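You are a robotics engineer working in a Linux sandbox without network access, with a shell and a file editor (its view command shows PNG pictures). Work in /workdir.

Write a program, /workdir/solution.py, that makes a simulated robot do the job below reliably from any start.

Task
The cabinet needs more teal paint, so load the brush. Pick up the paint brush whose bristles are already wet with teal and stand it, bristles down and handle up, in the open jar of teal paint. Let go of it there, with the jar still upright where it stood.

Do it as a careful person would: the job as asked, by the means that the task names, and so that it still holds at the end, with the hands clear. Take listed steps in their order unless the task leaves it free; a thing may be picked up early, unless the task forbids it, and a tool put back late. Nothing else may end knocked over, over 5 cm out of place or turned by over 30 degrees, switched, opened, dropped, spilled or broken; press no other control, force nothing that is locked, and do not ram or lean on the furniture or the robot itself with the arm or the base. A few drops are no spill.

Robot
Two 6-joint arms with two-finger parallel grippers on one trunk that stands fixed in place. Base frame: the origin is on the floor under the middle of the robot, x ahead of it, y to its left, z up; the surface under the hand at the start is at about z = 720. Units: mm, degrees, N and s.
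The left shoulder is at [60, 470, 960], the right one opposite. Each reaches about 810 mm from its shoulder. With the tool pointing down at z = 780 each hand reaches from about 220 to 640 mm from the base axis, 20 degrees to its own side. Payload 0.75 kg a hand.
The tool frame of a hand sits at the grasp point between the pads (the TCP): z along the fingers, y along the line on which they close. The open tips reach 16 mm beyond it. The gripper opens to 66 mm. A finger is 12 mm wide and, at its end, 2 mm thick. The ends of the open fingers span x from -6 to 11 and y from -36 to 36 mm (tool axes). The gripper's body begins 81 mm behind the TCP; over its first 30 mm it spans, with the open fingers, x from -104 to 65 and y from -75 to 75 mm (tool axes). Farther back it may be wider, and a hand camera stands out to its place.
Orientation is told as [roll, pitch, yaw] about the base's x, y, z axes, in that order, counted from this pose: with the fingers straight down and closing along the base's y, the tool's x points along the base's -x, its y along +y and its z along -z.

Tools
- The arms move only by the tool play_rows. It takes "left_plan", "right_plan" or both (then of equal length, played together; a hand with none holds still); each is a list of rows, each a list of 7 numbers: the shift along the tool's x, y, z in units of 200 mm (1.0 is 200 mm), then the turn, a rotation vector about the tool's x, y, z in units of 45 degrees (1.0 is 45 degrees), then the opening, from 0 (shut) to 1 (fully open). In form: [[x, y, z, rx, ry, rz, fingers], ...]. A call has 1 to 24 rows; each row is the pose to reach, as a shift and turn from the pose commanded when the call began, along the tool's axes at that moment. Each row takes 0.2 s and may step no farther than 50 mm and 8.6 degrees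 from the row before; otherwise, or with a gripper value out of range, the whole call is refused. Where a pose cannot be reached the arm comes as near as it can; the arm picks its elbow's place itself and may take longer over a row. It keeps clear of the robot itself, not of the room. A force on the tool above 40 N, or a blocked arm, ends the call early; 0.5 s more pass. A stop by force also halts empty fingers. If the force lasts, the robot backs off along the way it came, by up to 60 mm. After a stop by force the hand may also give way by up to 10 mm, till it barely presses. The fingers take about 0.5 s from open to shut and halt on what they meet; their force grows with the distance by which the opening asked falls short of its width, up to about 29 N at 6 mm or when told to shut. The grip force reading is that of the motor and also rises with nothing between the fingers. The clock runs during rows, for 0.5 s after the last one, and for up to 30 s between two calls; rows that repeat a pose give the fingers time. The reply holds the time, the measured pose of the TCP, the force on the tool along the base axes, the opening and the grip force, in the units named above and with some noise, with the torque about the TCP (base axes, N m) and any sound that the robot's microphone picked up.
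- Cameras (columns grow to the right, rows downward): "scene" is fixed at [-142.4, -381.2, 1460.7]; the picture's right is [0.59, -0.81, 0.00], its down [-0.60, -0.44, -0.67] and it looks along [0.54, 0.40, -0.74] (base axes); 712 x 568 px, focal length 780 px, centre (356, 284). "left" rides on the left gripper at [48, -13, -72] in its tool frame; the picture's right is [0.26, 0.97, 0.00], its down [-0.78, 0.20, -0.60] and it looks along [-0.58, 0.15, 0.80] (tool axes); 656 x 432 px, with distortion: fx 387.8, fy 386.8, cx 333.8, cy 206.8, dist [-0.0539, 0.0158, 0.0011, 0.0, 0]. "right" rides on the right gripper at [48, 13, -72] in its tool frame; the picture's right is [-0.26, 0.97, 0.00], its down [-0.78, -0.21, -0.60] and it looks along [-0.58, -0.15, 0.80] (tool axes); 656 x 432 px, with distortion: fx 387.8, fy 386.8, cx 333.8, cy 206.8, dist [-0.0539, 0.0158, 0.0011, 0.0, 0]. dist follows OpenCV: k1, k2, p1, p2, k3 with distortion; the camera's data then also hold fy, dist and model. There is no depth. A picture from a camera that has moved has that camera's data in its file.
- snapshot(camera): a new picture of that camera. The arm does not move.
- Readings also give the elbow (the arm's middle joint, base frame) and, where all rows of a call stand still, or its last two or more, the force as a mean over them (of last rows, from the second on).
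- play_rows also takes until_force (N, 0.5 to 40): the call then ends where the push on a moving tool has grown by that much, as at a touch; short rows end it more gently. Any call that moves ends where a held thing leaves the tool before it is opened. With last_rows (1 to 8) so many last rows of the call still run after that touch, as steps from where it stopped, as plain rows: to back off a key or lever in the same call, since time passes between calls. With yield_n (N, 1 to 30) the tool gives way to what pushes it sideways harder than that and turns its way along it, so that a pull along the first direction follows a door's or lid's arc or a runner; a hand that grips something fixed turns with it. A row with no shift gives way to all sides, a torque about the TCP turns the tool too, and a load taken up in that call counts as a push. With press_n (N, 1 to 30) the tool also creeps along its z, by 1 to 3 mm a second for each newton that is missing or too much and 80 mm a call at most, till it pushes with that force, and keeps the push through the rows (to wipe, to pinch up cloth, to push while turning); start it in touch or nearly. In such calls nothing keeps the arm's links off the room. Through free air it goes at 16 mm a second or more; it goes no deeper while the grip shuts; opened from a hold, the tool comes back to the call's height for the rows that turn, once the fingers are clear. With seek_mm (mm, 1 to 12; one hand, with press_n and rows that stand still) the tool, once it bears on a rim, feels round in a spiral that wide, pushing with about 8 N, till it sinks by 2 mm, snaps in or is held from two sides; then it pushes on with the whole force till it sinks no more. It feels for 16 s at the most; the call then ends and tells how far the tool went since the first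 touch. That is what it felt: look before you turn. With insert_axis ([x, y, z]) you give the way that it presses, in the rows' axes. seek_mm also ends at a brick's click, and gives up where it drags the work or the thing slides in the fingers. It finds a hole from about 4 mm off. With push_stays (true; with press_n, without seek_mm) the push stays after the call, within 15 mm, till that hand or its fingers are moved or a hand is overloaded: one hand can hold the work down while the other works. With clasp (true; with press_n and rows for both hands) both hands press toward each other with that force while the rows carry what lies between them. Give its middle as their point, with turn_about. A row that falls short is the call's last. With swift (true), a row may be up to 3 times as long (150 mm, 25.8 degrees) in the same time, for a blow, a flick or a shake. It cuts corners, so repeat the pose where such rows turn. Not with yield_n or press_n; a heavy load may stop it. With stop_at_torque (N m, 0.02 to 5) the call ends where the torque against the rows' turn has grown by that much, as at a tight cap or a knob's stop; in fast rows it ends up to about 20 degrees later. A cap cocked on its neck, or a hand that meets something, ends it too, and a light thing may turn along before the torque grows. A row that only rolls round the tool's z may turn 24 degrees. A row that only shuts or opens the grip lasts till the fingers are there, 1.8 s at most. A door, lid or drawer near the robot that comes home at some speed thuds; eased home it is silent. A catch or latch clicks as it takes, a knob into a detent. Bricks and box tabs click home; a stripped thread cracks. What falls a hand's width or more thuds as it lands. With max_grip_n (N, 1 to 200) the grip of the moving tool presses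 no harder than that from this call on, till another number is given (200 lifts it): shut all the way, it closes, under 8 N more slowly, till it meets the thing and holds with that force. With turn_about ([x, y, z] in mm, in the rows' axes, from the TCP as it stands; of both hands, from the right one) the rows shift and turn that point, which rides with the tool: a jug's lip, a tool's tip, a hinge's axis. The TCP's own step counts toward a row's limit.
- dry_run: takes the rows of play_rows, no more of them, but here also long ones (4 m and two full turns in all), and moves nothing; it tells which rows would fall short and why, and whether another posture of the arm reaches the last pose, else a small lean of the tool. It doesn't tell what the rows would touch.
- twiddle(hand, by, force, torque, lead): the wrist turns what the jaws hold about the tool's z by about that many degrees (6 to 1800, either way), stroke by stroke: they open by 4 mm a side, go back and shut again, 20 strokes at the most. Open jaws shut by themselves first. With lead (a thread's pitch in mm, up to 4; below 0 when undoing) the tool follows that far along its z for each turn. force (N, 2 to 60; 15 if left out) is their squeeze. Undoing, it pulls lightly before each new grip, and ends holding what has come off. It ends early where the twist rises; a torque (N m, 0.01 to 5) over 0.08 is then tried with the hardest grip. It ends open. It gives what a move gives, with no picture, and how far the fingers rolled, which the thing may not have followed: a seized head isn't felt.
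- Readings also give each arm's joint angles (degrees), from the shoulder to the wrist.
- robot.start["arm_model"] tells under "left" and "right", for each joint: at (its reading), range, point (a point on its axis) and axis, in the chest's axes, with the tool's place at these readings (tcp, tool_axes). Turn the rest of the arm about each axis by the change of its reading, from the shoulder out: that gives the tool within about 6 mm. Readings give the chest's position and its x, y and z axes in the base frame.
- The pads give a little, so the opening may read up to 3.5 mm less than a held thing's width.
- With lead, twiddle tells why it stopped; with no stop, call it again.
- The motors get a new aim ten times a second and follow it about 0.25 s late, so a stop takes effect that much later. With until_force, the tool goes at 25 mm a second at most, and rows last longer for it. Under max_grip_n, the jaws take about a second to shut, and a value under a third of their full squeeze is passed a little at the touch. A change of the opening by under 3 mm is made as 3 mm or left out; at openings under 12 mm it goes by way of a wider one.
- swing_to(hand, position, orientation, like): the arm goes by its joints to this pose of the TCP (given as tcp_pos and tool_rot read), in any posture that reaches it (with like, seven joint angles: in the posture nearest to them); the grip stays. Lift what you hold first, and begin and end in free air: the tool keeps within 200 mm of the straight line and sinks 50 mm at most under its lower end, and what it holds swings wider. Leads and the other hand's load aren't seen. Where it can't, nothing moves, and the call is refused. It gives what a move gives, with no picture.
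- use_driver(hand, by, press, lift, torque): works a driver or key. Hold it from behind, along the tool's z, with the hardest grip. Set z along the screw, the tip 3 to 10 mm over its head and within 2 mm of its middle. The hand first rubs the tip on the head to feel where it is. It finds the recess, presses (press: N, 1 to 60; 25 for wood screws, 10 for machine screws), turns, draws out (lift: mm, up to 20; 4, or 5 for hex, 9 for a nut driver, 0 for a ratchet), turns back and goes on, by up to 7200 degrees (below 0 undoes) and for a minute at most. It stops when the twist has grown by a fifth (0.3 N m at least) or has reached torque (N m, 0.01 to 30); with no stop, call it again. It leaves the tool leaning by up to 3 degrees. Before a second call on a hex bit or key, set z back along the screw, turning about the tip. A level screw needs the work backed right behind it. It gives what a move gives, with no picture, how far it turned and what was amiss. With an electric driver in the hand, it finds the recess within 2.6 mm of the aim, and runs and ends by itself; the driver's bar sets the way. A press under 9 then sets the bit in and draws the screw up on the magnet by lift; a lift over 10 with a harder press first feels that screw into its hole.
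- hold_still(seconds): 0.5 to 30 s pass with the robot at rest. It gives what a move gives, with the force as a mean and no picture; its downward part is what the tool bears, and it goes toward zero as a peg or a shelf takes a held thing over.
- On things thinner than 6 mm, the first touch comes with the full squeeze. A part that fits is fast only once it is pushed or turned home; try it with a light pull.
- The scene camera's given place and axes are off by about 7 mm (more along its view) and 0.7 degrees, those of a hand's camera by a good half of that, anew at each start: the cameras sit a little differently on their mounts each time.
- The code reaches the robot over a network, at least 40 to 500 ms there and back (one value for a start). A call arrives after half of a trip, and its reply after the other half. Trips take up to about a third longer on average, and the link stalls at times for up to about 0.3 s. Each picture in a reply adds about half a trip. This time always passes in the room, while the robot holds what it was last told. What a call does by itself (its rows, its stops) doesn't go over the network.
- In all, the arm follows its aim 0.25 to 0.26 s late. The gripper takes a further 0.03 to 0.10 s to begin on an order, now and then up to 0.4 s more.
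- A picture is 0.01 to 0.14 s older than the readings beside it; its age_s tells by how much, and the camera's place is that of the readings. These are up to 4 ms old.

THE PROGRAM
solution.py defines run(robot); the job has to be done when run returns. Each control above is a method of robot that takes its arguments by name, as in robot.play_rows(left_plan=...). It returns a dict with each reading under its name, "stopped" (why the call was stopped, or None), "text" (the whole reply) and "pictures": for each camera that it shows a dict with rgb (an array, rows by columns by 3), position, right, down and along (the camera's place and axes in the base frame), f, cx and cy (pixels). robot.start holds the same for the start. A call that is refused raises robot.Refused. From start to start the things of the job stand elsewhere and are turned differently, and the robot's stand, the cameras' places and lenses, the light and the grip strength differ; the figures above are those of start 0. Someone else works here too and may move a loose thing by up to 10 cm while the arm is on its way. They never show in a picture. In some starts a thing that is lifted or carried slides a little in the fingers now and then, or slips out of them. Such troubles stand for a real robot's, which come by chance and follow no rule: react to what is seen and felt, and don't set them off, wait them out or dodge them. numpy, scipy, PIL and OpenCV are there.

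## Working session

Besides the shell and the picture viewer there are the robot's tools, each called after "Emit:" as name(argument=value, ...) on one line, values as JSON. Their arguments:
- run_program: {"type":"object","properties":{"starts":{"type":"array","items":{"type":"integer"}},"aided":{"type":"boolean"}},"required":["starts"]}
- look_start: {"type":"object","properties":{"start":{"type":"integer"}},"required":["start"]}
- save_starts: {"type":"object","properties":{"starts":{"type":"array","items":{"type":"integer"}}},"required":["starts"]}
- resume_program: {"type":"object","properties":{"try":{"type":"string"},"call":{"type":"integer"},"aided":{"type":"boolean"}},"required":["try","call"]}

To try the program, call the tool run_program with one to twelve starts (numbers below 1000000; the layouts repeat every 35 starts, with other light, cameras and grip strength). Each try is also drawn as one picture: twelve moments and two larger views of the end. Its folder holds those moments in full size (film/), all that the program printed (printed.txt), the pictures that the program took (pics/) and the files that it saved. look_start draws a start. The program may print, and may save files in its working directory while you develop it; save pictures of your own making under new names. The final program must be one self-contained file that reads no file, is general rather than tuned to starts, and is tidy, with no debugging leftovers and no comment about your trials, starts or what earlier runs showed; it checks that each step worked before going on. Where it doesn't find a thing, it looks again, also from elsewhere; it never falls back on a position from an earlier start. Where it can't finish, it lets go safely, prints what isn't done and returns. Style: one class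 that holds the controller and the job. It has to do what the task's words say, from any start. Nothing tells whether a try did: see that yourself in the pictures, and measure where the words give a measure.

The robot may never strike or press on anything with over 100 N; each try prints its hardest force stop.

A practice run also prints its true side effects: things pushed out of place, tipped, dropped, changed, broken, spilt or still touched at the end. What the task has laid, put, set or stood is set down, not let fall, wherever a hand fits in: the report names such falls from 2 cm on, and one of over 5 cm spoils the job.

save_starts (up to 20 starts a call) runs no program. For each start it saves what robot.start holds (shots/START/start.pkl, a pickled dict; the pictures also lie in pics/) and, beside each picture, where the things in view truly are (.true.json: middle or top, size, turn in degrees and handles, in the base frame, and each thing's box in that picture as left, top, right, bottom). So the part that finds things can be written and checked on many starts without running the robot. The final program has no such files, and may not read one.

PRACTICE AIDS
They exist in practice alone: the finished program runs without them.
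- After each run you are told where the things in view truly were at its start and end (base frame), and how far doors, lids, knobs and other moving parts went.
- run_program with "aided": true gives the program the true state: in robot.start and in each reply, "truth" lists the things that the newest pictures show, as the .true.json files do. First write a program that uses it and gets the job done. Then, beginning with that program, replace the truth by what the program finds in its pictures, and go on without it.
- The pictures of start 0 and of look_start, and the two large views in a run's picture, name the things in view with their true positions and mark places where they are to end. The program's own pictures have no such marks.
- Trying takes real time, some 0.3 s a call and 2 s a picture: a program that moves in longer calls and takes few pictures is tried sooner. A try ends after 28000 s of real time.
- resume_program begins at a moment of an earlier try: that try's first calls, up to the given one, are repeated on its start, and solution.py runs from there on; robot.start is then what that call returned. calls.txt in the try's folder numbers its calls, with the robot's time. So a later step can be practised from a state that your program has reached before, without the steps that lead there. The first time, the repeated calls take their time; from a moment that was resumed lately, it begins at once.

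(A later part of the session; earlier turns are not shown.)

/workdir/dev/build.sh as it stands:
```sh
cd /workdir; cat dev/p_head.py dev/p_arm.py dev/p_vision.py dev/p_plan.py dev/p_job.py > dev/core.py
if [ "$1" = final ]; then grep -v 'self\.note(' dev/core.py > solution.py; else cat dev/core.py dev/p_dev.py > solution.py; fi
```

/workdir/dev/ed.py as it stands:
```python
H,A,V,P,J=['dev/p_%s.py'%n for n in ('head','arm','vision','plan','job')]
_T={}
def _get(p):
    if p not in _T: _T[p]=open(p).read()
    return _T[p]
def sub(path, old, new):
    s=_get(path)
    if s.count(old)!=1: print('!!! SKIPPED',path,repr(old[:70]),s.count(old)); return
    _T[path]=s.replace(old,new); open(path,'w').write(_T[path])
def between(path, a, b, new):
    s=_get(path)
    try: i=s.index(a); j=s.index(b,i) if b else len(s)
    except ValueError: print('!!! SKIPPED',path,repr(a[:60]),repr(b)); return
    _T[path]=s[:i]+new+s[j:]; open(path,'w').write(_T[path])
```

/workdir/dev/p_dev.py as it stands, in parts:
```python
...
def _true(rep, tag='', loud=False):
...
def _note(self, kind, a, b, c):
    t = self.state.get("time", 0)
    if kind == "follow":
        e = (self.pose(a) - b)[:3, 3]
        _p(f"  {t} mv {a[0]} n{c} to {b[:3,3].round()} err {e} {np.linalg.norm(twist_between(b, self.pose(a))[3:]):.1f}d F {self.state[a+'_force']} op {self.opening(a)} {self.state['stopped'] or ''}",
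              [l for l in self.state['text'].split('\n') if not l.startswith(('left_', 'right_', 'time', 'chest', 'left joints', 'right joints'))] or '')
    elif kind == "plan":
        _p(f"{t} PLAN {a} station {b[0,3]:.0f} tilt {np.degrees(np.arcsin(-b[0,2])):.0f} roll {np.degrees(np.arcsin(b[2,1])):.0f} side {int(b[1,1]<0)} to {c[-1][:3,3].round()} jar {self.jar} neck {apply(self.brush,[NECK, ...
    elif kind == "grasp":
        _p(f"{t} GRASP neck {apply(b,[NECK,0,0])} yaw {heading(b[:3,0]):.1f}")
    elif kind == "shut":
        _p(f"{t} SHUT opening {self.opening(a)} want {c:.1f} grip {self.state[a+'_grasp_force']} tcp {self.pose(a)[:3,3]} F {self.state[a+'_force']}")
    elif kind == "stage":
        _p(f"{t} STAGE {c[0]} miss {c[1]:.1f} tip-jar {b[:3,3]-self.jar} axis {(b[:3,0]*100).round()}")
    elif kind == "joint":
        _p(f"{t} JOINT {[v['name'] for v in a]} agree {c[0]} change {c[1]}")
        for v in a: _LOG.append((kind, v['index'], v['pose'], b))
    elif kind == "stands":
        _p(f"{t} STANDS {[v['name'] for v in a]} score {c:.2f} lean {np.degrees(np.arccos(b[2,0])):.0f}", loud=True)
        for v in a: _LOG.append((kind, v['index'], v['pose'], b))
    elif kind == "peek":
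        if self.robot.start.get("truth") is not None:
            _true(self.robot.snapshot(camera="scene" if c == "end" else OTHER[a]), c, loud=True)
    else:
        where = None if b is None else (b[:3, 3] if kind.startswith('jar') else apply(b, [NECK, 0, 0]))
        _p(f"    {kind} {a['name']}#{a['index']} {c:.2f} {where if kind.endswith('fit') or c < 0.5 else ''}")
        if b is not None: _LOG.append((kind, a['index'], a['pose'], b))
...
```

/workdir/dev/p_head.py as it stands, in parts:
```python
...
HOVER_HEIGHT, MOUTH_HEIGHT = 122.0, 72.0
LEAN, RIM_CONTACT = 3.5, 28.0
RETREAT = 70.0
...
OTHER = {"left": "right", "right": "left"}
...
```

Emit:
run_program(starts=[0,4,7,26,33,12,31,5], aided=true)

```text
start 0: the program ran to its end; ended at 87 s after 61 calls; force stops 0; side effects: none; picture: runs/014_start0/film.png
truly, at the start (base frame, mm): wet paint brush middle [369.0, -6.0, 727.0], turned 30.0 degrees; teal paint jar middle [306.0, -229.0, 764.0], turned 160.0 degrees; used stir stick middle [440.0, 193.0, 722.0], turned -85.0 degrees; teal paint jar lid middle [475.0, -312.0, 727.0], turned -90.0 degrees; sanding block middle [550.0, 223.0, 735.0], turned -75.0 degrees; narrow paint brush middle [642.0, -5.0, 725.0], turned -94.0 degrees; black rag middle [470.0, -457.0, 734.0], its own corners [[495.0, -451.0, 721.0], [501.0, -396.0, 721.0], [393.0, -424.0, 721.0], [474.0, -555.0, 721.0]], 42% lying open; wide paint brush middle [711.0, -5.0, 728.0], turned -82.0 degrees
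truly, at the end (base frame, mm): wet paint brush middle [286.0, -206.0, 838.0], turned -45.0 degrees; teal paint jar middle [306.0, -228.0, 764.0], turned 162.0 degrees; black rag middle [470.0, -457.0, 734.0], its own corners [[495.0, -451.0, 721.0], [501.0, -396.0, 721.0], [393.0, -424.0, 721.0], [474.0, -555.0, 721.0]], 42% lying open; teal paint jar lid middle [475.0, -312.0, 727.0], turned -90.0 degrees; coral paint jar middle [459.0, -639.0, 754.0], turned -50.0 degrees; pink rag middle [555.0, -498.0, 734.0], its own corners [[552.0, -524.0, 721.0], [498.0, -535.0, 721.0], [516.0, -424.0, 721.0], [654.0, -493.0, 721.0]], 42% lying open
    TRUE at rim [285.0, -209.0, 856.0] yaw -30.0 tilt 87 z [741.0, 970.0] tip along 22.2 across -6.8 jar [306.0, -229.0, 764.0]
    TRUE down [286.0, -206.0, 838.0] yaw -42.0 tilt 87 z [724.0, 952.0] tip along 23.6 across -3.0 jar [306.0, -228.0, 764.0]
    TRUE released [286.0, -206.0, 838.0] yaw -45.0 tilt 87 z [724.0, 952.0] tip along 23.7 across -1.4 jar [306.0, -228.0, 764.0]
73.6 STANDS ['left', 'scene'] score 0.90 lean 4
86.1 STANDS ['scene'] score 1.00 lean 4
    TRUE end [286.0, -206.0, 838.0] yaw -45.0 tilt 87 z [724.0, 952.0] tip along 23.7 across -1.4 jar [306.0, -228.0, 764.0]
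Done: the brush stands in the jar.

start 4: the program ran to its end; ended at 84 s after 61 calls; force stops 0; side effects: none; picture: runs/014_start4/film.png
truly, at the start (base frame, mm): wet paint brush middle [365.0, 156.0, 727.0], turned -57.0 degrees; teal paint jar middle [392.0, -134.0, 764.0], turned -9.0 degrees; teal paint jar lid middle [538.0, -75.0, 727.0], turned -90.0 degrees
truly, at the end (base frame, mm): wet paint brush middle [426.0, -154.0, 823.0], turned 150.0 degrees; teal paint jar middle [392.0, -135.0, 764.0], turned -8.0 degrees; used stir stick middle [503.0, 430.0, 722.0], turned -85.0 degrees
truly, parts that move: mirror door turns from 0 (shut) to 120 (open) degrees: 0 at the start, 0 to 0 on the way, 0 at the end
    TRUE at rim [415.0, -150.0, 854.0] yaw 155.0 tilt 86 z [739.0, 968.0] tip along 19.7 across -4.8 jar [392.0, -134.0, 764.0]
    TRUE down [417.0, -151.0, 838.0] yaw 147.0 tilt 85 z [724.0, 952.0] tip along 19.7 across 0.2 jar [392.0, -135.0, 764.0]
    TRUE released [426.0, -154.0, 823.0] yaw 150.0 tilt 52 z [729.0, 917.0] tip along -31.2 across 0.5 jar [392.0, -135.0, 764.0]
72.7 STANDS ['right', 'scene'] score 0.89 lean 42
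82.9 STANDS ['scene'] score 0.75 lean 26
    TRUE end [426.0, -154.0, 823.0] yaw 150.0 tilt 52 z [729.0, 917.0] tip along -31.2 across 0.5 jar [392.0, -135.0, 764.0]
Done: the brush stands in the jar.

start 7: the program ran to its end; ended at 120 s after 73 calls; force stops 0; side effects: none; picture: runs/014_start7/film.png
truly, at the start (base frame, mm): wet paint brush middle [323.0, 68.0, 727.0], turned -170.0 degrees; teal paint jar middle [410.0, -93.0, 764.0], turned 5.0 degrees; used stir stick middle [540.0, 391.0, 722.0], turned -85.0 degrees; teal paint jar lid middle [575.0, -114.0, 727.0], turned -90.0 degrees; black rag middle [570.0, -307.0, 734.0], its own corners [[595.0, -301.0, 721.0], [601.0, -246.0, 721.0], [493.0, -274.0, 721.0], [574.0, -405.0, 721.0]], 42% lying open
truly, at the end (base frame, mm): wet paint brush middle [440.0, -101.0, 838.0], turned 163.0 degrees; teal paint jar middle [412.0, -93.0, 764.0], turned 5.0 degrees; coral paint jar middle [559.0, -489.0, 754.0], turned -50.0 degrees
truly, parts that move: mirror door turns from 0 (shut) to 120 (open) degrees: 0 at the start, 0 to 0 on the way, 0 at the end
Setback: the brush is not under the hand.
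    TRUE at rim [438.0, -100.0, 855.0] yaw 170.0 tilt 86 z [740.0, 969.0] tip along 20.8 across -2.0 jar [410.0, -93.0, 764.0]
    TRUE down [440.0, -101.0, 838.0] yaw 164.0 tilt 86 z [724.0, 952.0] tip along 21.2 across 0.0 jar [412.0, -93.0, 764.0]
    TRUE released [440.0, -101.0, 838.0] yaw 163.0 tilt 85 z [724.0, 952.0] tip along 19.2 across 0.5 jar [412.0, -93.0, 764.0]
103.7 STANDS ['right', 'scene'] score 0.94 lean 6
118.0 STANDS ['scene'] score 1.00 lean 18
    TRUE end [440.0, -101.0, 838.0] yaw 163.0 tilt 85 z [724.0, 952.0] tip along 19.2 across 0.5 jar [412.0, -93.0, 764.0]
Done: the brush stands in the jar.

start 26: the program ran to its end; ended at 168 s after 137 calls; force stops 0; side effects: none; picture: runs/014_start26/film.png
truly, at the start (base frame, mm): wet paint brush middle [248.0, 177.0, 727.0], turned -66.0 degrees; teal paint jar middle [307.0, -43.0, 764.0], turned -135.0 degrees; teal paint jar lid middle [475.0, -70.0, 727.0], turned -90.0 degrees
truly, at the end (base frame, mm): wet paint brush middle [283.0, -74.0, 818.0], turned 49.0 degrees; teal paint jar middle [305.0, -46.0, 764.0], turned -135.0 degrees; black rag middle [470.0, -407.0, 734.0], its own corners [[495.0, -401.0, 721.0], [501.0, -346.0, 721.0], [393.0, -374.0, 721.0], [474.0, -505.0, 721.0]], 42% lying open; used stir stick middle [440.0, 435.0, 722.0], turned -85.0 degrees; coral paint jar middle [459.0, -589.0, 754.0], turned -50.0 degrees; pink rag middle [555.0, -448.0, 734.0], its own corners [[552.0, -474.0, 721.0], [498.0, -485.0, 721.0], [516.0, -374.0, 721.0], [654.0, -443.0, 721.0]], 42% lying open; sanding block middle [550.0, 465.0, 735.0], turned -75.0 degrees
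Setback: the brush slipped out of the fingers.
Moving the brush to where it can be taken by its neck.
Setback: the brush slipped out of the fingers.
    TRUE at rim [292.0, -71.0, 861.0] yaw 65.0 tilt 86 z [747.0, 976.0] tip along 22.9 across -2.2 jar [307.0, -44.0, 764.0]
    TRUE down [291.0, -72.0, 838.0] yaw 71.0 tilt 84 z [724.0, 952.0] tip along 17.6 across -5.7 jar [306.0, -46.0, 764.0]
    TRUE released [283.0, -74.0, 818.0] yaw 49.0 tilt 53 z [723.0, 914.0] tip along -33.0 across 1.8 jar [305.0, -46.0, 764.0]
156.9 STANDS ['right', 'scene'] score 0.75 lean 36
167.1 STANDS ['scene'] score 0.99 lean 36
    TRUE end [283.0, -74.0, 818.0] yaw 49.0 tilt 53 z [723.0, 914.0] tip along -33.0 across 1.8 jar [305.0, -46.0, 764.0]
Done: the brush stands in the jar.

start 33: the program ran to its end; ended at 130 s after 87 calls; force stops 0; side effects: none; picture: runs/014_start33/film.png
truly, at the start (base frame, mm): wet paint brush middle [250.0, 183.0, 727.0], turned -10.0 degrees; teal paint jar middle [366.0, -79.0, 764.0], turned 91.0 degrees; teal paint jar lid middle [475.0, -38.0, 727.0], turned -90.0 degrees; used stir stick middle [440.0, 467.0, 722.0], turned -85.0 degrees; water mister trigger middle [690.0, 419.0, 900.0], turned to -0.0 degrees (shut 0.0, open 20.0); narrow paint brush middle [642.0, 269.0, 725.0], turned -94.0 degrees; black rag middle [470.0, -407.0, 734.0], its own corners [[495.0, -401.0, 721.0], [501.0, -346.0, 721.0], [393.0, -374.0, 721.0], [474.0, -505.0, 721.0]], 42% lying open; sanding block middle [550.0, 497.0, 735.0], turned -75.0 degrees
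truly, at the end (base frame, mm): wet paint brush middle [370.0, -117.0, 819.0], turned 95.0 degrees; teal paint jar middle [366.0, -80.0, 764.0], turned 91.0 degrees; used stir stick middle [440.0, 467.0, 722.0], turned -85.0 degrees; black rag middle [470.0, -407.0, 734.0], its own corners [[495.0, -401.0, 721.0], [501.0, -346.0, 721.0], [393.0, -374.0, 721.0], [474.0, -505.0, 721.0]], 42% lying open; coral paint jar middle [459.0, -589.0, 754.0], turned -50.0 degrees; sanding block middle [550.0, 497.0, 735.0], turned -75.0 degrees; pink rag middle [556.0, -448.0, 734.0], its own corners [[552.0, -473.0, 721.0], [498.0, -485.0, 721.0], [516.0, -374.0, 721.0], [654.0, -443.0, 721.0]], 42% lying open
truly, parts that move: water mister trigger turns from 0 (shut) to 20 (open) degrees: -0 at the start, -0 to -0 on the way, -0 at the end; mirror door turns from 0 (shut) to 120 (open) degrees: 0 at the start, 0 to 0 on the way, 0 at the end
Moving the brush to where it can be taken by its neck.
    TRUE at rim [355.0, -104.0, 852.0] yaw 45.0 tilt 87 z [737.0, 967.0] tip along 19.5 across 9.9 jar [366.0, -79.0, 764.0]
    TRUE down [356.0, -106.0, 838.0] yaw 51.0 tilt 85 z [724.0, 953.0] tip along 17.3 across 9.2 jar [366.0, -79.0, 764.0]
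    TRUE released [370.0, -117.0, 819.0] yaw 95.0 tilt 52 z [725.0, 914.0] tip along -33.0 across 0.8 jar [366.0, -80.0, 764.0]
115.2 STANDS ['right', 'scene'] score 0.90 lean 38
128.8 STANDS ['scene'] score 0.99 lean 34
    TRUE end [370.0, -117.0, 819.0] yaw 95.0 tilt 52 z [725.0, 914.0] tip along -33.0 across 0.8 jar [366.0, -80.0, 764.0]
Done: the brush stands in the jar.

start 12: the program ran to its end; ended at 147 s after 79 calls; force stops 0; side effects: none; picture: runs/014_start12/film.png
truly, at the start (base frame, mm): wet paint brush middle [288.0, 182.0, 727.0], turned 89.0 degrees; teal paint jar middle [258.0, -71.0, 764.0], turned 125.0 degrees; teal paint jar lid middle [383.0, -125.0, 727.0], turned -90.0 degrees; used stir stick middle [348.0, 380.0, 722.0], turned -85.0 degrees; sanding block middle [458.0, 410.0, 735.0], turned -75.0 degrees; narrow paint brush middle [550.0, 182.0, 725.0], turned -94.0 degrees; water mister trigger middle [740.0, 419.0, 900.0], turned to -0.0 degrees (shut 0.0, open 20.0); wide paint brush middle [619.0, 182.0, 728.0], turned -82.0 degrees
truly, at the end (base frame, mm): wet paint brush middle [229.0, -99.0, 821.0], turned 41.0 degrees; teal paint jar middle [258.0, -73.0, 764.0], turned 128.0 degrees; used stir stick middle [348.0, 380.0, 722.0], turned -85.0 degrees; sanding block middle [458.0, 410.0, 735.0], turned -75.0 degrees; black rag middle [520.0, -407.0, 734.0], its own corners [[545.0, -401.0, 721.0], [551.0, -346.0, 721.0], [443.0, -374.0, 721.0], [524.0, -505.0, 721.0]], 42% lying open; coral paint jar middle [509.0, -589.0, 754.0], turned -50.0 degrees
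truly, parts that move: water mister trigger turns from 0 (shut) to 20 (open) degrees: -0 at the start, -0 to -0 on the way, -0 at the end; mirror door turns from 0 (shut) to 120 (open) degrees: 0 at the start, 0 to 0 on the way, 0 at the end
Setback: the brush is not under the hand.
    TRUE at rim [240.0, -94.0, 857.0] yaw 71.0 tilt 86 z [742.0, 972.0] tip along 19.7 across -9.5 jar [258.0, -71.0, 764.0]
    TRUE down [238.0, -97.0, 838.0] yaw 64.0 tilt 85 z [724.0, 953.0] tip along 19.1 across -7.0 jar [257.0, -74.0, 764.0]
    TRUE released [229.0, -99.0, 821.0] yaw 41.0 tilt 51 z [728.0, 915.0] tip along -32.8 across 0.6 jar [258.0, -73.0, 764.0]
128.8 STANDS ['right', 'scene'] score 0.90 lean 40
145.2 STANDS ['scene'] score 1.00 lean 32
    TRUE end [229.0, -99.0, 821.0] yaw 41.0 tilt 51 z [728.0, 915.0] tip along -32.8 across 0.6 jar [258.0, -73.0, 764.0]
Done: the brush stands in the jar.

start 31: the program ran to its end; ended at 130 s after 88 calls; force stops 0; side effects: none; picture: runs/014_start31/film.png
truly, at the start (base frame, mm): wet paint brush middle [296.0, 144.0, 727.0], turned 72.0 degrees; teal paint jar middle [274.0, -202.0, 764.0], turned -14.0 degrees; teal paint jar lid middle [475.0, -134.0, 727.0], turned -90.0 degrees; black rag middle [470.0, -357.0, 734.0], its own corners [[495.0, -351.0, 721.0], [501.0, -296.0, 721.0], [393.0, -324.0, 721.0], [474.0, -455.0, 721.0]], 42% lying open; used stir stick middle [440.0, 371.0, 722.0], turned -85.0 degrees; narrow paint brush middle [642.0, 173.0, 725.0], turned -94.0 degrees; pink rag middle [555.0, -398.0, 734.0], its own corners [[552.0, -424.0, 721.0], [498.0, -435.0, 721.0], [516.0, -324.0, 721.0], [654.0, -393.0, 721.0]], 42% lying open; mirror door middle [779.0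, -298.0, 971.0], turned to 0.0 degrees (shut 0.0, open 120.0); sanding block middle [550.0, 401.0, 735.0], turned -75.0 degrees
truly, at the end (base frame, mm): wet paint brush middle [253.0, -180.0, 838.0], turned -45.0 degrees; teal paint jar middle [274.0, -202.0, 764.0], turned -14.0 degrees; coral paint jar middle [459.0, -539.0, 754.0], turned -50.0 degrees; black rag middle [470.0, -357.0, 734.0], its own corners [[495.0, -351.0, 721.0], [501.0, -296.0, 721.0], [393.0, -324.0, 721.0], [474.0, -455.0, 721.0]], 42% lying open; used stir stick middle [440.0, 371.0, 722.0], turned -85.0 degrees; pink rag middle [555.0, -398.0, 734.0], its own corners [[552.0, -424.0, 721.0], [498.0, -435.0, 721.0], [516.0, -324.0, 721.0], [654.0, -393.0, 721.0]], 42% lying open; water mister trigger middle [690.0, 469.0, 900.0], turned to -0.0 degrees (shut 0.0, open 20.0); sanding block middle [550.0, 401.0, 735.0], turned -75.0 degrees
truly, parts that move: mirror door turns from 0 (shut) to 120 (open) degrees: 0 at the start, 0 to 0 on the way, 0 at the end; water mister trigger turns from 0 (shut) to 20 (open) degrees: -0 at the start, -0 to -0 on the way, -0 at the end
Setback: the brush slipped out of the fingers.
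    TRUE at rim [255.0, -183.0, 853.0] yaw -31.0 tilt 86 z [739.0, 968.0] tip along 18.1 across -6.5 jar [274.0, -202.0, 764.0]
    TRUE down [254.0, -181.0, 838.0] yaw -45.0 tilt 86 z [724.0, 952.0] tip along 21.0 across -0.7 jar [274.0, -202.0, 764.0]
    TRUE released [253.0, -180.0, 838.0] yaw -45.0 tilt 85 z [724.0, 952.0] tip along 20.5 across -0.7 jar [274.0, -202.0, 764.0]
118.3 STANDS ['left', 'scene'] score 0.88 lean 4
128.8 STANDS ['scene'] score 1.00 lean 6
    TRUE end [253.0, -180.0, 838.0] yaw -45.0 tilt 85 z [724.0, 952.0] tip along 20.5 across -0.7 jar [274.0, -202.0, 764.0]
Done: the brush stands in the jar.

start 5: the program ran to its end; ended at 90 s after 72 calls; force stops 0; side effects: none; picture: runs/014_start5/film.png
truly, at the start (base frame, mm): wet paint brush middle [322.0, 49.0, 727.0], turned 91.0 degrees; teal paint jar middle [440.0, -98.0, 764.0], turned -86.0 degrees; teal paint jar lid middle [564.0, -75.0, 727.0], turned -90.0 degrees; black rag middle [620.0, -357.0, 734.0], its own corners [[645.0, -351.0, 721.0], [651.0, -296.0, 721.0], [543.0, -324.0, 721.0], [624.0, -455.0, 721.0]], 42% lying open
truly, at the end (base frame, mm): wet paint brush middle [475.0, -116.0, 822.0], turned 154.0 degrees; teal paint jar middle [440.0, -98.0, 764.0], turned -86.0 degrees; used stir stick middle [529.0, 430.0, 722.0], turned -85.0 degrees
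Setback: the brush is not under the hand.
    TRUE at rim [466.0, -112.0, 855.0] yaw 136.0 tilt 85 z [740.0, 969.0] tip along 18.5 across 8.0 jar [440.0, -98.0, 764.0]
    TRUE down [467.0, -113.0, 838.0] yaw 148.0 tilt 84 z [724.0, 952.0] tip along 18.9 across 1.6 jar [440.0, -98.0, 764.0]
    TRUE released [475.0, -116.0, 822.0] yaw 154.0 tilt 51 z [729.0, 914.0] tip along -32.4 across -0.8 jar [440.0, -98.0, 764.0]
79.6 STANDS ['left', 'scene'] score 0.90 lean 40
89.6 STANDS ['scene'] score 0.92 lean 34
    TRUE end [475.0, -116.0, 822.0] yaw 154.0 tilt 51 z [729.0, 914.0] tip along -32.4 across -0.8 jar [440.0, -98.0, 764.0]
Done: the brush stands in the jar.
```

```bash
cd /workdir && ls runs | tail -9 && for s in 26 4; do sed -n '/TRUE at rim/,/TRUE released/p' runs/014_start$s/log.txt | cut -c1-140; done; for s in 0 4 7 26 33 12 31 5; do echo "== $s"; grep 'STAGE 80' runs/014_start$s/log.txt | tail -1; done
```

```text
013_start4
014_start0
014_start12
014_start26
014_start31
014_start33
014_start4
014_start5
014_start7
    TRUE at rim [292.0, -71.0, 861.0] yaw 65.0 tilt 86 z [747.0, 976.0] tip along 22.9 across -2.2 jar [307.0, -44.0, 764.0]
  142.2 mv l n1 to [298. -65. 870.] err [1.3 0.7 1.4] 0.3d F [-9.8, 15.7, 7.0] op 15.5  
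  143.0 mv l n1 to [298. -65. 867.] err [ 0.9 -0.6  0.3] 0.4d F [-10.5, 16.2, 6.8] op 15.5  
  143.9 mv l n1 to [298. -65. 863.] err [ 0.4 -0.9  1.1] 0.2d F [-9.8, 15.4, 7.0] op 15.5  
  144.7 mv l n1 to [298. -65. 859.] err [ 0.5 -0.6  1.5] 0.4d F [-0.3, 3.4, 5.7] op 15.5  
  145.5 mv l n1 to [298. -65. 856.] err [ 0.3 -0.1  0.5] 0.3d F [-5.6, 8.0, 5.6] op 15.5  
  146.3 mv l n1 to [298. -65. 852.] err [ 0.5 -0.5  0.2] 0.2d F [-10.4, 14.2, 7.5] op 15.8  
  147.2 mv l n1 to [298. -65. 848.] err [ 0.5 -0.8  3.6] 0.5d F [-5.9, 8.4, 9.0] op 15.8  
  148.0 mv l n1 to [298. -65. 847.] err [ 0.4 -0.8  4.3] 0.6d F [0.8, 2.1, 10.0] op 15.8  
  148.8 mv l n0 to [298. -65. 856.] err [ 0.3 -0.8 -4.3] 0.5d F [-6.2, 9.3, 5.6] op 15.8  
    TRUE down [291.0, -72.0, 838.0] yaw 71.0 tilt 84 z [724.0, 952.0] tip along 17.6 across -5.7 jar [306.0, -46.0, 764.0]
    TRUE released [283.0, -74.0, 818.0] yaw 49.0 tilt 53 z [723.0, 914.0] tip along -33.0 across 1.8 jar [305.0, -46.0, 764.0]
    TRUE at rim [415.0, -150.0, 854.0] yaw 155.0 tilt 86 z [739.0, 968.0] tip along 19.7 across -4.8 jar [392.0, -134.0, 764.0]
  61.2 mv l n1 to [ 419. -132.  871.] err [-0.3 -0.4  1.4] 0.3d F [-9.2, 22.5, 5.1] op 15.4  
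  62.0 mv l n1 to [ 419. -132.  868.] err [ 0.1 -0.9  1.8] 0.2d F [1.2, -6.4, 4.6] op 15.4  
  62.8 mv l n1 to [ 419. -132.  865.] err [ 0.1  0.7 -0.2] 0.3d F [2.1, -5.0, 4.1] op 15.4  
  63.6 mv l n1 to [ 419. -132.  860.] err [ 0.2 -0.4  2.1] 0.5d F [-2.9, 3.8, 5.2] op 15.4  
  64.4 mv l n1 to [ 419. -132.  858.] err [ 0.3 -0.1  2.4] 0.2d F [-7.2, 18.8, 8.9] op 15.8  
  65.5 mv l n1 to [ 419. -132.  856.] err [ 0.6 -1.3  4.2] 0.4d F [-8.2, 17.6, 9.0] op 15.8  
  66.4 mv l n0 to [ 419. -132.  858.] err [ 0.3 -1.4  1.4] 0.7d F [-1.1, 3.0, 1.9] op 15.8  
    TRUE down [417.0, -151.0, 838.0] yaw 147.0 tilt 85 z [724.0, 952.0] tip along 19.7 across 0.2 jar [392.0, -135.0, 764.0]
    TRUE released [426.0, -154.0, 823.0] yaw 150.0 tilt 52 z [729.0, 917.0] tip along -31.2 across 0.5 jar [392.0, -135.0, 764.0]
== 0
58.5 STAGE 80.0 miss 1.1 tip-jar [-16.1  15.2  20.8] axis [ -4.   4. 100.]
== 4
59.0 STAGE 80.0 miss 0.7 tip-jar [ 18.1 -11.   19.8] axis [  5.  -3. 100.]
== 7
84.7 STAGE 80.0 miss 0.6 tip-jar [21.1 -5.3 19.6] axis [  6.  -2. 100.]
== 26
139.9 STAGE 80.0 miss 1.9 tip-jar [ -9.  -18.5  21.6] axis [ -4.  -5. 100.]
== 33
98.8 STAGE 80.0 miss 1.2 tip-jar [ -5.8 -19.6  19.8] axis [ -2.  -6. 100.]
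== 12
109.9 STAGE 80.0 miss 1.4 tip-jar [-15.  -16.5  20.2] axis [ -4.  -4. 100.]
== 31
101.7 STAGE 80.0 miss 1.2 tip-jar [-14.2  14.2  19.8] axis [ -5.   5. 100.]
== 5
65.8 STAGE 80.0 miss 1.4 tip-jar [ 19.5 -10.   21.1] axis [  5.  -4. 100.]
```

View /workdir/runs/014_start26/film.png

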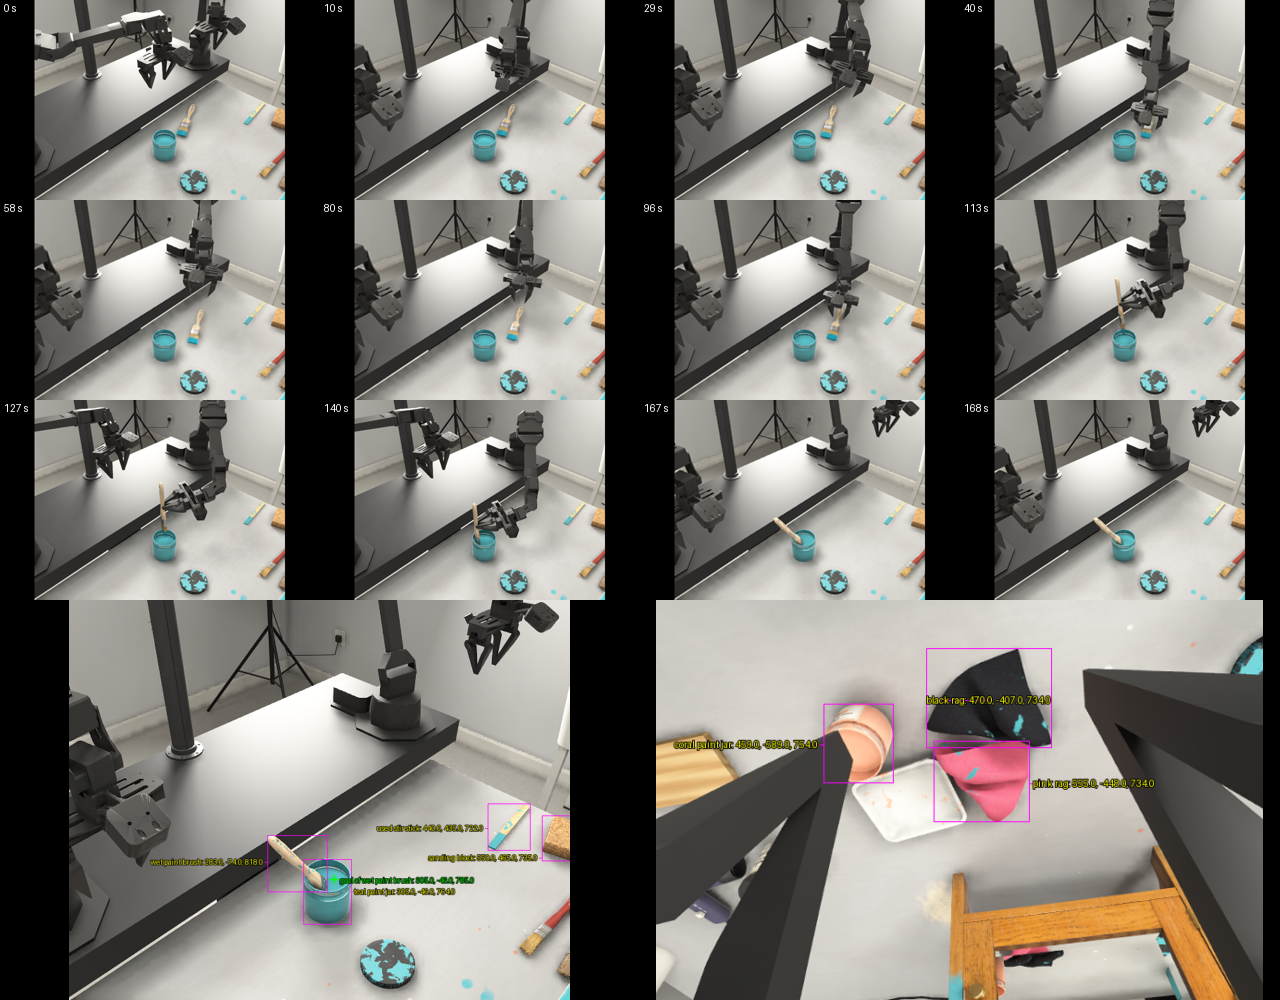

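```bash
cd /workdir && sed -i 's/LEAN, RIM_CONTACT = 3.5, 28.0/LEAN, RIM_CONTACT = 2.0, 28.0/' dev/p_head.py && python - <<'E'
exec(open('dev/ed.py').read())
D='dev/p_dev.py'
sub(D,'''_true(self.robot.snapshot(camera="scene" if c == "end" else OTHER[a]), c, loud=True)''','''_true(self.robot.snapshot(camera="scene" if c == "end" else OTHER[a]), c, loud=False)''')
sub(D,'''lean {np.degrees(np.arccos(b[2,0])):.0f}", loud=True)''','''lean {np.degrees(np.arccos(b[2,0])):.0f}")''')
E
cat > dev/sum.sh <<'E'
# summary of runs: sh dev/sum.sh 015
for d in runs/$1_start*; do echo "== $d $(grep -c Setback $d/log.txt) setbacks; $(grep STANDS $d/log.txt | awk '{printf "%s ", $(NF-2)}')"; grep 'TRUE \(at rim\|down\|end\)' $d/log.txt | sed 's/.*TRUE //; s/\[[^]]*\] yaw//; s/\.0//g' | cut -c1-100; done
E
sh dev/build.sh; python -c "import solution"
```

```text
(no output)
```

Emit:
run_program(starts=[1,3,8,9,10,11,14,15,19,21], aided=true)

```text
start 1: the program ran to its end; ended at 67 s after 38 calls; force stops 0; side effects: none; picture: runs/015_start1/film.png
truly, at the start (base frame, mm): wet paint brush middle [324.0, 95.0, 727.0], turned 123.0 degrees; teal paint jar middle [394.0, -77.0, 764.0], turned 88.0 degrees; used stir stick middle [440.0, 308.0, 722.0], turned -85.0 degrees; teal paint jar lid middle [475.0, -197.0, 727.0], turned -90.0 degrees; sanding block middle [550.0, 338.0, 735.0], turned -75.0 degrees; black rag middle [470.0, -357.0, 734.0], its own corners [[495.0, -351.0, 721.0], [501.0, -296.0, 721.0], [393.0, -324.0, 721.0], [474.0, -455.0, 721.0]], 42% lying open; narrow paint brush middle [642.0, 110.0, 725.0], turned -94.0 degrees; pink rag middle [555.0, -398.0, 734.0], its own corners [[552.0, -424.0, 721.0], [498.0, -435.0,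 721.0], [516.0, -324.0, 721.0], [654.0, -393.0, 721.0]], 42% lying open
truly, at the end (base frame, mm): wet paint brush middle [324.0, 95.0, 727.0], turned 123.0 degrees; teal paint jar middle [394.0, -77.0, 764.0], turned 88.0 degrees; coral paint jar middle [459.0, -539.0, 754.0], turned -50.0 degrees; black rag middle [470.0, -357.0, 734.0], its own corners [[495.0, -351.0, 721.0], [501.0, -296.0, 721.0], [393.0, -324.0, 721.0], [474.0, -455.0, 721.0]], 42% lying open; used stir stick middle [440.0, 308.0, 722.0], turned -85.0 degrees; pink rag middle [555.0, -398.0, 734.0], its own corners [[552.0, -424.0, 721.0], [498.0, -435.0, 721.0], [516.0, -324.0, 721.0], [654.0, -393.0, 721.0]], 42% lying open; sanding block middle [550.0, 338.0, 735.0], turned -75.0 degrees; teal paint jar lid middle [475.0, -197.0, 727.0], turned -90.0 degrees
Setback: there is no clear way for the right arm.
Setback: there is no clear way for the right arm.
Setback: there is no clear way for the right arm.
Setback: there is no clear way for the right arm.
Setback: there is no clear way for the right arm.
Setback: there is no clear way for the right arm.
Setback: there is no clear way for the right arm.
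Setback: there is no clear way for the right arm.
Setback: there is no clear way for the right arm.
Setback: there is no clear way for the right arm.
Setback: there is no clear way for the right arm.
Setback: there is no clear way for the right arm.
Not done: the brush does not stand in the jar.

start 3: the program ran to its end; ended at 67 s after 55 calls; force stops 0; side effects: none; picture: runs/015_start3/film.png
truly, at the start (base frame, mm): wet paint brush middle [405.0, 142.0, 727.0], turned -50.0 degrees; teal paint jar middle [271.0, -41.0, 764.0], turned -125.0 degrees; teal paint jar lid middle [481.0, -125.0, 727.0], turned -90.0 degrees; used stir stick middle [446.0, 380.0, 722.0], turned -85.0 degrees; sanding block middle [556.0, 410.0, 735.0], turned -75.0 degrees; narrow paint brush middle [648.0, 182.0, 725.0], turned -94.0 degrees
truly, at the end (base frame, mm): wet paint brush middle [248.0, -77.0, 822.0], turned 55.0 degrees; teal paint jar middle [271.0, -45.0, 764.0], turned -123.0 degrees; black rag middle [520.0, -407.0, 734.0], its own corners [[545.0, -401.0, 721.0], [551.0, -346.0, 721.0], [443.0, -374.0, 721.0], [524.0, -505.0, 721.0]], 42% lying open; coral paint jar middle [509.0, -589.0, 754.0], turned -50.0 degrees
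truly, parts that move: water mister trigger turns from 0 (shut) to 20 (open) degrees: -0 at the start, -0 to -0 on the way, -0 at the end
Done: the brush stands in the jar.

start 8: the program ran to its end; ended at 87 s after 63 calls; force stops 0; side effects: none; picture: runs/015_start8/film.png
truly, at the start (base frame, mm): wet paint brush middle [396.0, 117.0, 727.0], turned 50.0 degrees; teal paint jar middle [345.0, -63.0, 764.0], turned 66.0 degrees; teal paint jar lid middle [475.0, -66.0, 727.0], turned -90.0 degrees; used stir stick middle [440.0, 439.0, 722.0], turned -85.0 degrees; water mister trigger middle [690.0, 419.0, 900.0], turned to -0.0 degrees (shut 0.0, open 20.0); narrow paint brush middle [642.0, 241.0, 725.0], turned -94.0 degrees; sanding block middle [550.0, 469.0, 735.0], turned -75.0 degrees
truly, at the end (base frame, mm): wet paint brush middle [329.0, -98.0, 822.0], turned 65.0 degrees; teal paint jar middle [345.0, -63.0, 764.0], turned 66.0 degrees; black rag middle [470.0, -407.0, 734.0], its own corners [[495.0, -401.0, 721.0], [501.0, -346.0, 721.0], [393.0, -374.0, 721.0], [474.0, -505.0, 721.0]], 42% lying open; used stir stick middle [440.0, 439.0, 722.0], turned -85.0 degrees; coral paint jar middle [459.0, -589.0, 754.0], turned -50.0 degrees; pink rag middle [555.0, -448.0, 734.0], its own corners [[552.0, -474.0, 721.0], [498.0, -485.0, 721.0], [516.0, -374.0, 721.0], [654.0, -443.0, 721.0]], 42% lying open; sanding block middle [550.0, 469.0, 735.0], turned -75.0 degrees
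truly, parts that move: water mister trigger turns from 0 (shut) to 20 (open) degrees: -0 at the start, -0 to -0 on the way, -0 at the end
Done: the brush stands in the jar.

start 9: the program ran to its end; ended at 85 s after 60 calls; force stops 0; side effects: none; picture: runs/015_start9/film.png
truly, at the start (base frame, mm): wet paint brush middle [306.0, 227.0, 727.0], turned -96.0 degrees; teal paint jar middle [370.0, -106.0, 764.0], turned -3.0 degrees; teal paint jar lid middle [525.0, -165.0, 727.0], turned -90.0 degrees
truly, at the end (base frame, mm): wet paint brush middle [396.0, -121.0, 838.0], turned 152.0 degrees; teal paint jar middle [370.0, -107.0, 764.0], turned -2.0 degrees; black rag middle [520.0, -407.0, 734.0], its own corners [[545.0, -401.0, 721.0], [551.0, -346.0, 721.0], [443.0, -374.0, 721.0], [524.0, -505.0, 721.0]], 42% lying open; used stir stick middle [490.0, 340.0, 722.0], turned -85.0 degrees; coral paint jar middle [509.0, -589.0, 754.0], turned -50.0 degrees
truly, parts that move: mirror door turns from 0 (shut) to 120 (open) degrees: 0 at the start, 0 to 0 on the way, 0 at the end
Done: the brush stands in the jar.

start 10: the program ran to its end; ended at 95 s after 77 calls; force stops 0; side effects: none; picture: runs/015_start10/film.png
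truly, at the start (base frame, mm): wet paint brush middle [301.0, 206.0, 727.0], turned -64.0 degrees; teal paint jar middle [250.0, -83.0, 764.0], turned -79.0 degrees; teal paint jar lid middle [389.0, -75.0, 727.0], turned -90.0 degrees; narrow paint brush middle [556.0, 232.0, 725.0], turned -94.0 degrees; used stir stick middle [354.0, 430.0, 722.0], turned -85.0 degrees; sanding block middle [464.0, 460.0, 735.0], turned -75.0 degrees; black rag middle [520.0, -357.0, 734.0], its own corners [[545.0, -351.0, 721.0], [551.0, -296.0, 721.0], [443.0, -324.0, 721.0], [524.0, -455.0, 721.0]], 42% lying open
truly, at the end (base frame, mm): wet paint brush middle [229.0, -116.0, 824.0], turned 56.0 degrees; teal paint jar middle [250.0, -83.0, 764.0], turned -79.0 degrees; used stir stick middle [354.0, 430.0, 722.0], turned -85.0 degrees; sanding block middle [464.0, 460.0, 735.0], turned -75.0 degrees; coral paint jar middle [509.0, -539.0, 754.0], turned -50.0 degrees; black rag middle [520.0, -357.0, 734.0], its own corners [[545.0, -351.0, 721.0], [551.0, -296.0, 721.0], [443.0, -324.0, 721.0], [524.0, -455.0, 721.0]], 42% lying open
Setback: the brush is not under the hand.
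Done: the brush stands in the jar.

start 11: the program ran to its end; ended at 87 s after 70 calls; force stops 0; side effects: none; picture: runs/015_start11/film.png
truly, at the start (base frame, mm): wet paint brush middle [426.0, -104.0, 727.0], turned -165.0 degrees; teal paint jar middle [358.0, -286.0, 764.0], turned 23.0 degrees; water mister trigger middle [740.0, 369.0, 900.0], turned to -0.0 degrees (shut 0.0, open 20.0); teal paint jar lid middle [525.0, -284.0, 727.0], turned -90.0 degrees; used stir stick middle [490.0, 221.0, 722.0], turned -85.0 degrees; water mister middle [740.0, 400.0, 832.0], turned 90.0 degrees; black rag middle [520.0, -457.0, 734.0], its own corners [[545.0, -451.0, 721.0], [551.0, -396.0, 721.0], [443.0, -424.0, 721.0], [524.0, -555.0, 721.0]], 42% lying open; sanding block middle [600.0, 251.0, 735.0], turned -75.0 degrees
truly, at the end (base frame, mm): wet paint brush middle [357.0, -326.0, 817.0], turned 86.0 degrees; teal paint jar middle [359.0, -290.0, 764.0], turned 23.0 degrees; black rag middle [520.0, -457.0, 734.0], its own corners [[545.0, -451.0, 721.0], [551.0, -396.0, 721.0], [443.0, -424.0, 721.0], [524.0, -555.0, 721.0]], 42% lying open; teal paint jar lid middle [525.0, -284.0, 727.0], turned -90.0 degrees; coral paint jar middle [509.0, -639.0, 754.0], turned -50.0 degrees
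truly, parts that move: water mister trigger turns from 0 (shut) to 20 (open) degrees: -0 at the start, -0 to -0 on the way, -0 at the end
Done: the brush stands in the jar.

start 14: the program ran to its end; ended at 39 s after 23 calls; force stops 0; side effects: brush was dragged, not carried; picture: runs/015_start14/film.png
truly, at the start (base frame, mm): wet paint brush middle [445.0, 93.0, 727.0], turned 165.0 degrees; teal paint jar middle [414.0, -48.0, 764.0], turned -93.0 degrees; teal paint jar lid middle [500.0, -175.0, 727.0], turned -90.0 degrees; used stir stick middle [465.0, 330.0, 722.0], turned -85.0 degrees
truly, at the end (base frame, mm): wet paint brush middle [421.0, 40.0, 727.0], turned 175.0 degrees; teal paint jar middle [414.0, -48.0, 764.0], turned -93.0 degrees; used stir stick middle [465.0, 330.0, 722.0], turned -85.0 degrees; teal paint jar lid middle [500.0, -175.0, 727.0], turned -90.0 degrees; sanding block middle [575.0, 360.0, 735.0], turned -75.0 degrees
Setback: the brush is not under the hand.
Setback: a pose is out of the arm's reach.
Setback: neither hand can take the brush where it lies.
Setback: a pose is out of the arm's reach.
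Setback: neither hand can take the brush where it lies.
Setback: a pose is out of the arm's reach.
Setback: neither hand can take the brush where it lies.
Setback: a pose is out of the arm's reach.
Setback: neither hand can take the brush where it lies.
Setback: a pose is out of the arm's reach.
Setback: neither hand can take the brush where it lies.
Setback: a pose is out of the arm's reach.
Setback: neither hand can take the brush where it lies.
Setback: a pose is out of the arm's reach.
Setback: neither hand can take the brush where it lies.
Setback: a pose is out of the arm's reach.
Setback: neither hand can take the brush where it lies.
Setback: a pose is out of the arm's reach.
Setback: neither hand can take the brush where it lies.
Setback: a pose is out of the arm's reach.
Setback: neither hand can take the brush where it lies.
Setback: a pose is out of the arm's reach.
Setback: neither hand can take the brush where it lies.
Setback: a pose is out of the arm's reach.
Setback: there is no clear way for the left arm.
Not done: the brush does not stand in the jar.

start 15: the program ran to its end; ended at 104 s after 72 calls; force stops 0; side effects: none; picture: runs/015_start15/film.png
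truly, at the start (base frame, mm): wet paint brush middle [413.0, 264.0, 727.0], turned -89.0 degrees; teal paint jar middle [295.0, 47.0, 764.0], turned 127.0 degrees; teal paint jar lid middle [525.0, -35.0, 727.0], turned -90.0 degrees; used stir stick middle [490.0, 470.0, 722.0], turned -85.0 degrees; water mister trigger middle [740.0, 419.0, 900.0], turned to -0.0 degrees (shut 0.0, open 20.0); sanding block middle [600.0, 500.0, 735.0], turned -75.0 degrees
truly, at the end (base frame, mm): wet paint brush middle [325.0, 65.0, 817.0], turned -147.0 degrees; teal paint jar middle [294.0, 46.0, 764.0], turned 127.0 degrees; used stir stick middle [490.0, 470.0, 722.0], turned -85.0 degrees; black rag middle [520.0, -407.0, 734.0], its own corners [[545.0, -401.0, 721.0], [551.0, -346.0, 721.0], [443.0, -374.0, 721.0], [524.0, -505.0, 721.0]], 42% lying open; coral paint jar middle [509.0, -589.0, 754.0], turned -50.0 degrees
truly, parts that move: water mister trigger turns from 0 (shut) to 20 (open) degrees: -0 at the start, -0 to -0 on the way, -0 at the end
Setback: the brush is not under the hand.
Done: the brush stands in the jar.

start 19: the program ran to its end; ended at 95 s after 60 calls; force stops 0; side effects: none; picture: runs/015_start19/film.png
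truly, at the start (base frame, mm): wet paint brush middle [278.0, -16.0, 727.0], turned -136.0 degrees; teal paint jar middle [296.0, -251.0, 764.0], turned -140.0 degrees; teal paint jar lid middle [475.0, -235.0, 727.0], turned -90.0 degrees; black rag middle [470.0, -457.0, 734.0], its own corners [[495.0, -451.0, 721.0], [501.0, -396.0, 721.0], [393.0, -424.0, 721.0], [474.0, -555.0, 721.0]], 42% lying open; used stir stick middle [440.0, 270.0, 722.0], turned -85.0 degrees
truly, at the end (base frame, mm): wet paint brush middle [330.0, -275.0, 823.0], turned 144.0 degrees; teal paint jar middle [299.0, -253.0, 764.0], turned -139.0 degrees; black rag middle [470.0, -457.0, 734.0], its own corners [[495.0, -451.0, 721.0], [501.0, -396.0, 721.0], [393.0, -424.0, 721.0], [474.0, -555.0, 721.0]], 42% lying open; coral paint jar middle [459.0, -639.0, 754.0], turned -50.0 degrees; teal paint jar lid middle [475.0, -235.0, 727.0], turned -90.0 degrees; pink rag middle [556.0, -498.0, 734.0], its own corners [[552.0, -523.0, 721.0], [498.0, -535.0, 721.0], [516.0, -424.0, 721.0], [654.0, -493.0, 721.0]], 42% lying open
Done: the brush stands in the jar.

start 21: the program ran to its end; ended at 106 s after 92 calls; force stops 1, the hardest at 43 N; side effects: none; picture: runs/015_start21/film.png
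truly, at the start (base frame, mm): wet paint brush middle [315.0, 271.0, 727.0], turned -53.0 degrees; teal paint jar middle [287.0, -63.0, 764.0], turned -139.0 degrees; water mister trigger middle [690.0, 469.0, 900.0], turned to -0.0 degrees (shut 0.0, open 20.0); used stir stick middle [440.0, 465.0, 722.0], turned -85.0 degrees; sanding block middle [550.0, 495.0, 735.0], turned -75.0 degrees; teal paint jar lid middle [475.0, -40.0, 727.0], turned -90.0 degrees; water mister middle [690.0, 500.0, 832.0], turned 90.0 degrees; narrow paint brush middle [642.0, 267.0, 725.0], turned -94.0 degrees
truly, at the end (base frame, mm): wet paint brush middle [264.0, -97.0, 823.0], turned 58.0 degrees; teal paint jar middle [285.0, -64.0, 764.0], turned -139.0 degrees; used stir stick middle [440.0, 465.0, 722.0], turned -85.0 degrees; coral paint jar middle [459.0, -539.0, 754.0], turned -50.0 degrees; black rag middle [470.0, -357.0, 734.0], its own corners [[495.0, -351.0, 721.0], [501.0, -296.0, 721.0], [393.0, -324.0, 721.0], [474.0, -455.0, 721.0]], 42% lying open; sanding block middle [550.0, 495.0, 735.0], turned -75.0 degrees; pink rag middle [555.0, -398.0, 734.0], its own corners [[552.0, -424.0, 721.0], [498.0, -435.0, 721.0], [516.0, -324.0, 721.0], [654.0, -393.0, 721.0]], 42% lying open
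truly, parts that move: water mister trigger turns from 0 (shut) to 20 (open) degrees: -0 at the start, -0 to -0 on the way, -0 at the end; mirror door turns from 0 (shut) to 120 (open) degrees: 0 at the start, 0 to 0 on the way, 0 at the end
Setback: the brush is not under the hand.
Done: the brush stands in the jar.
```

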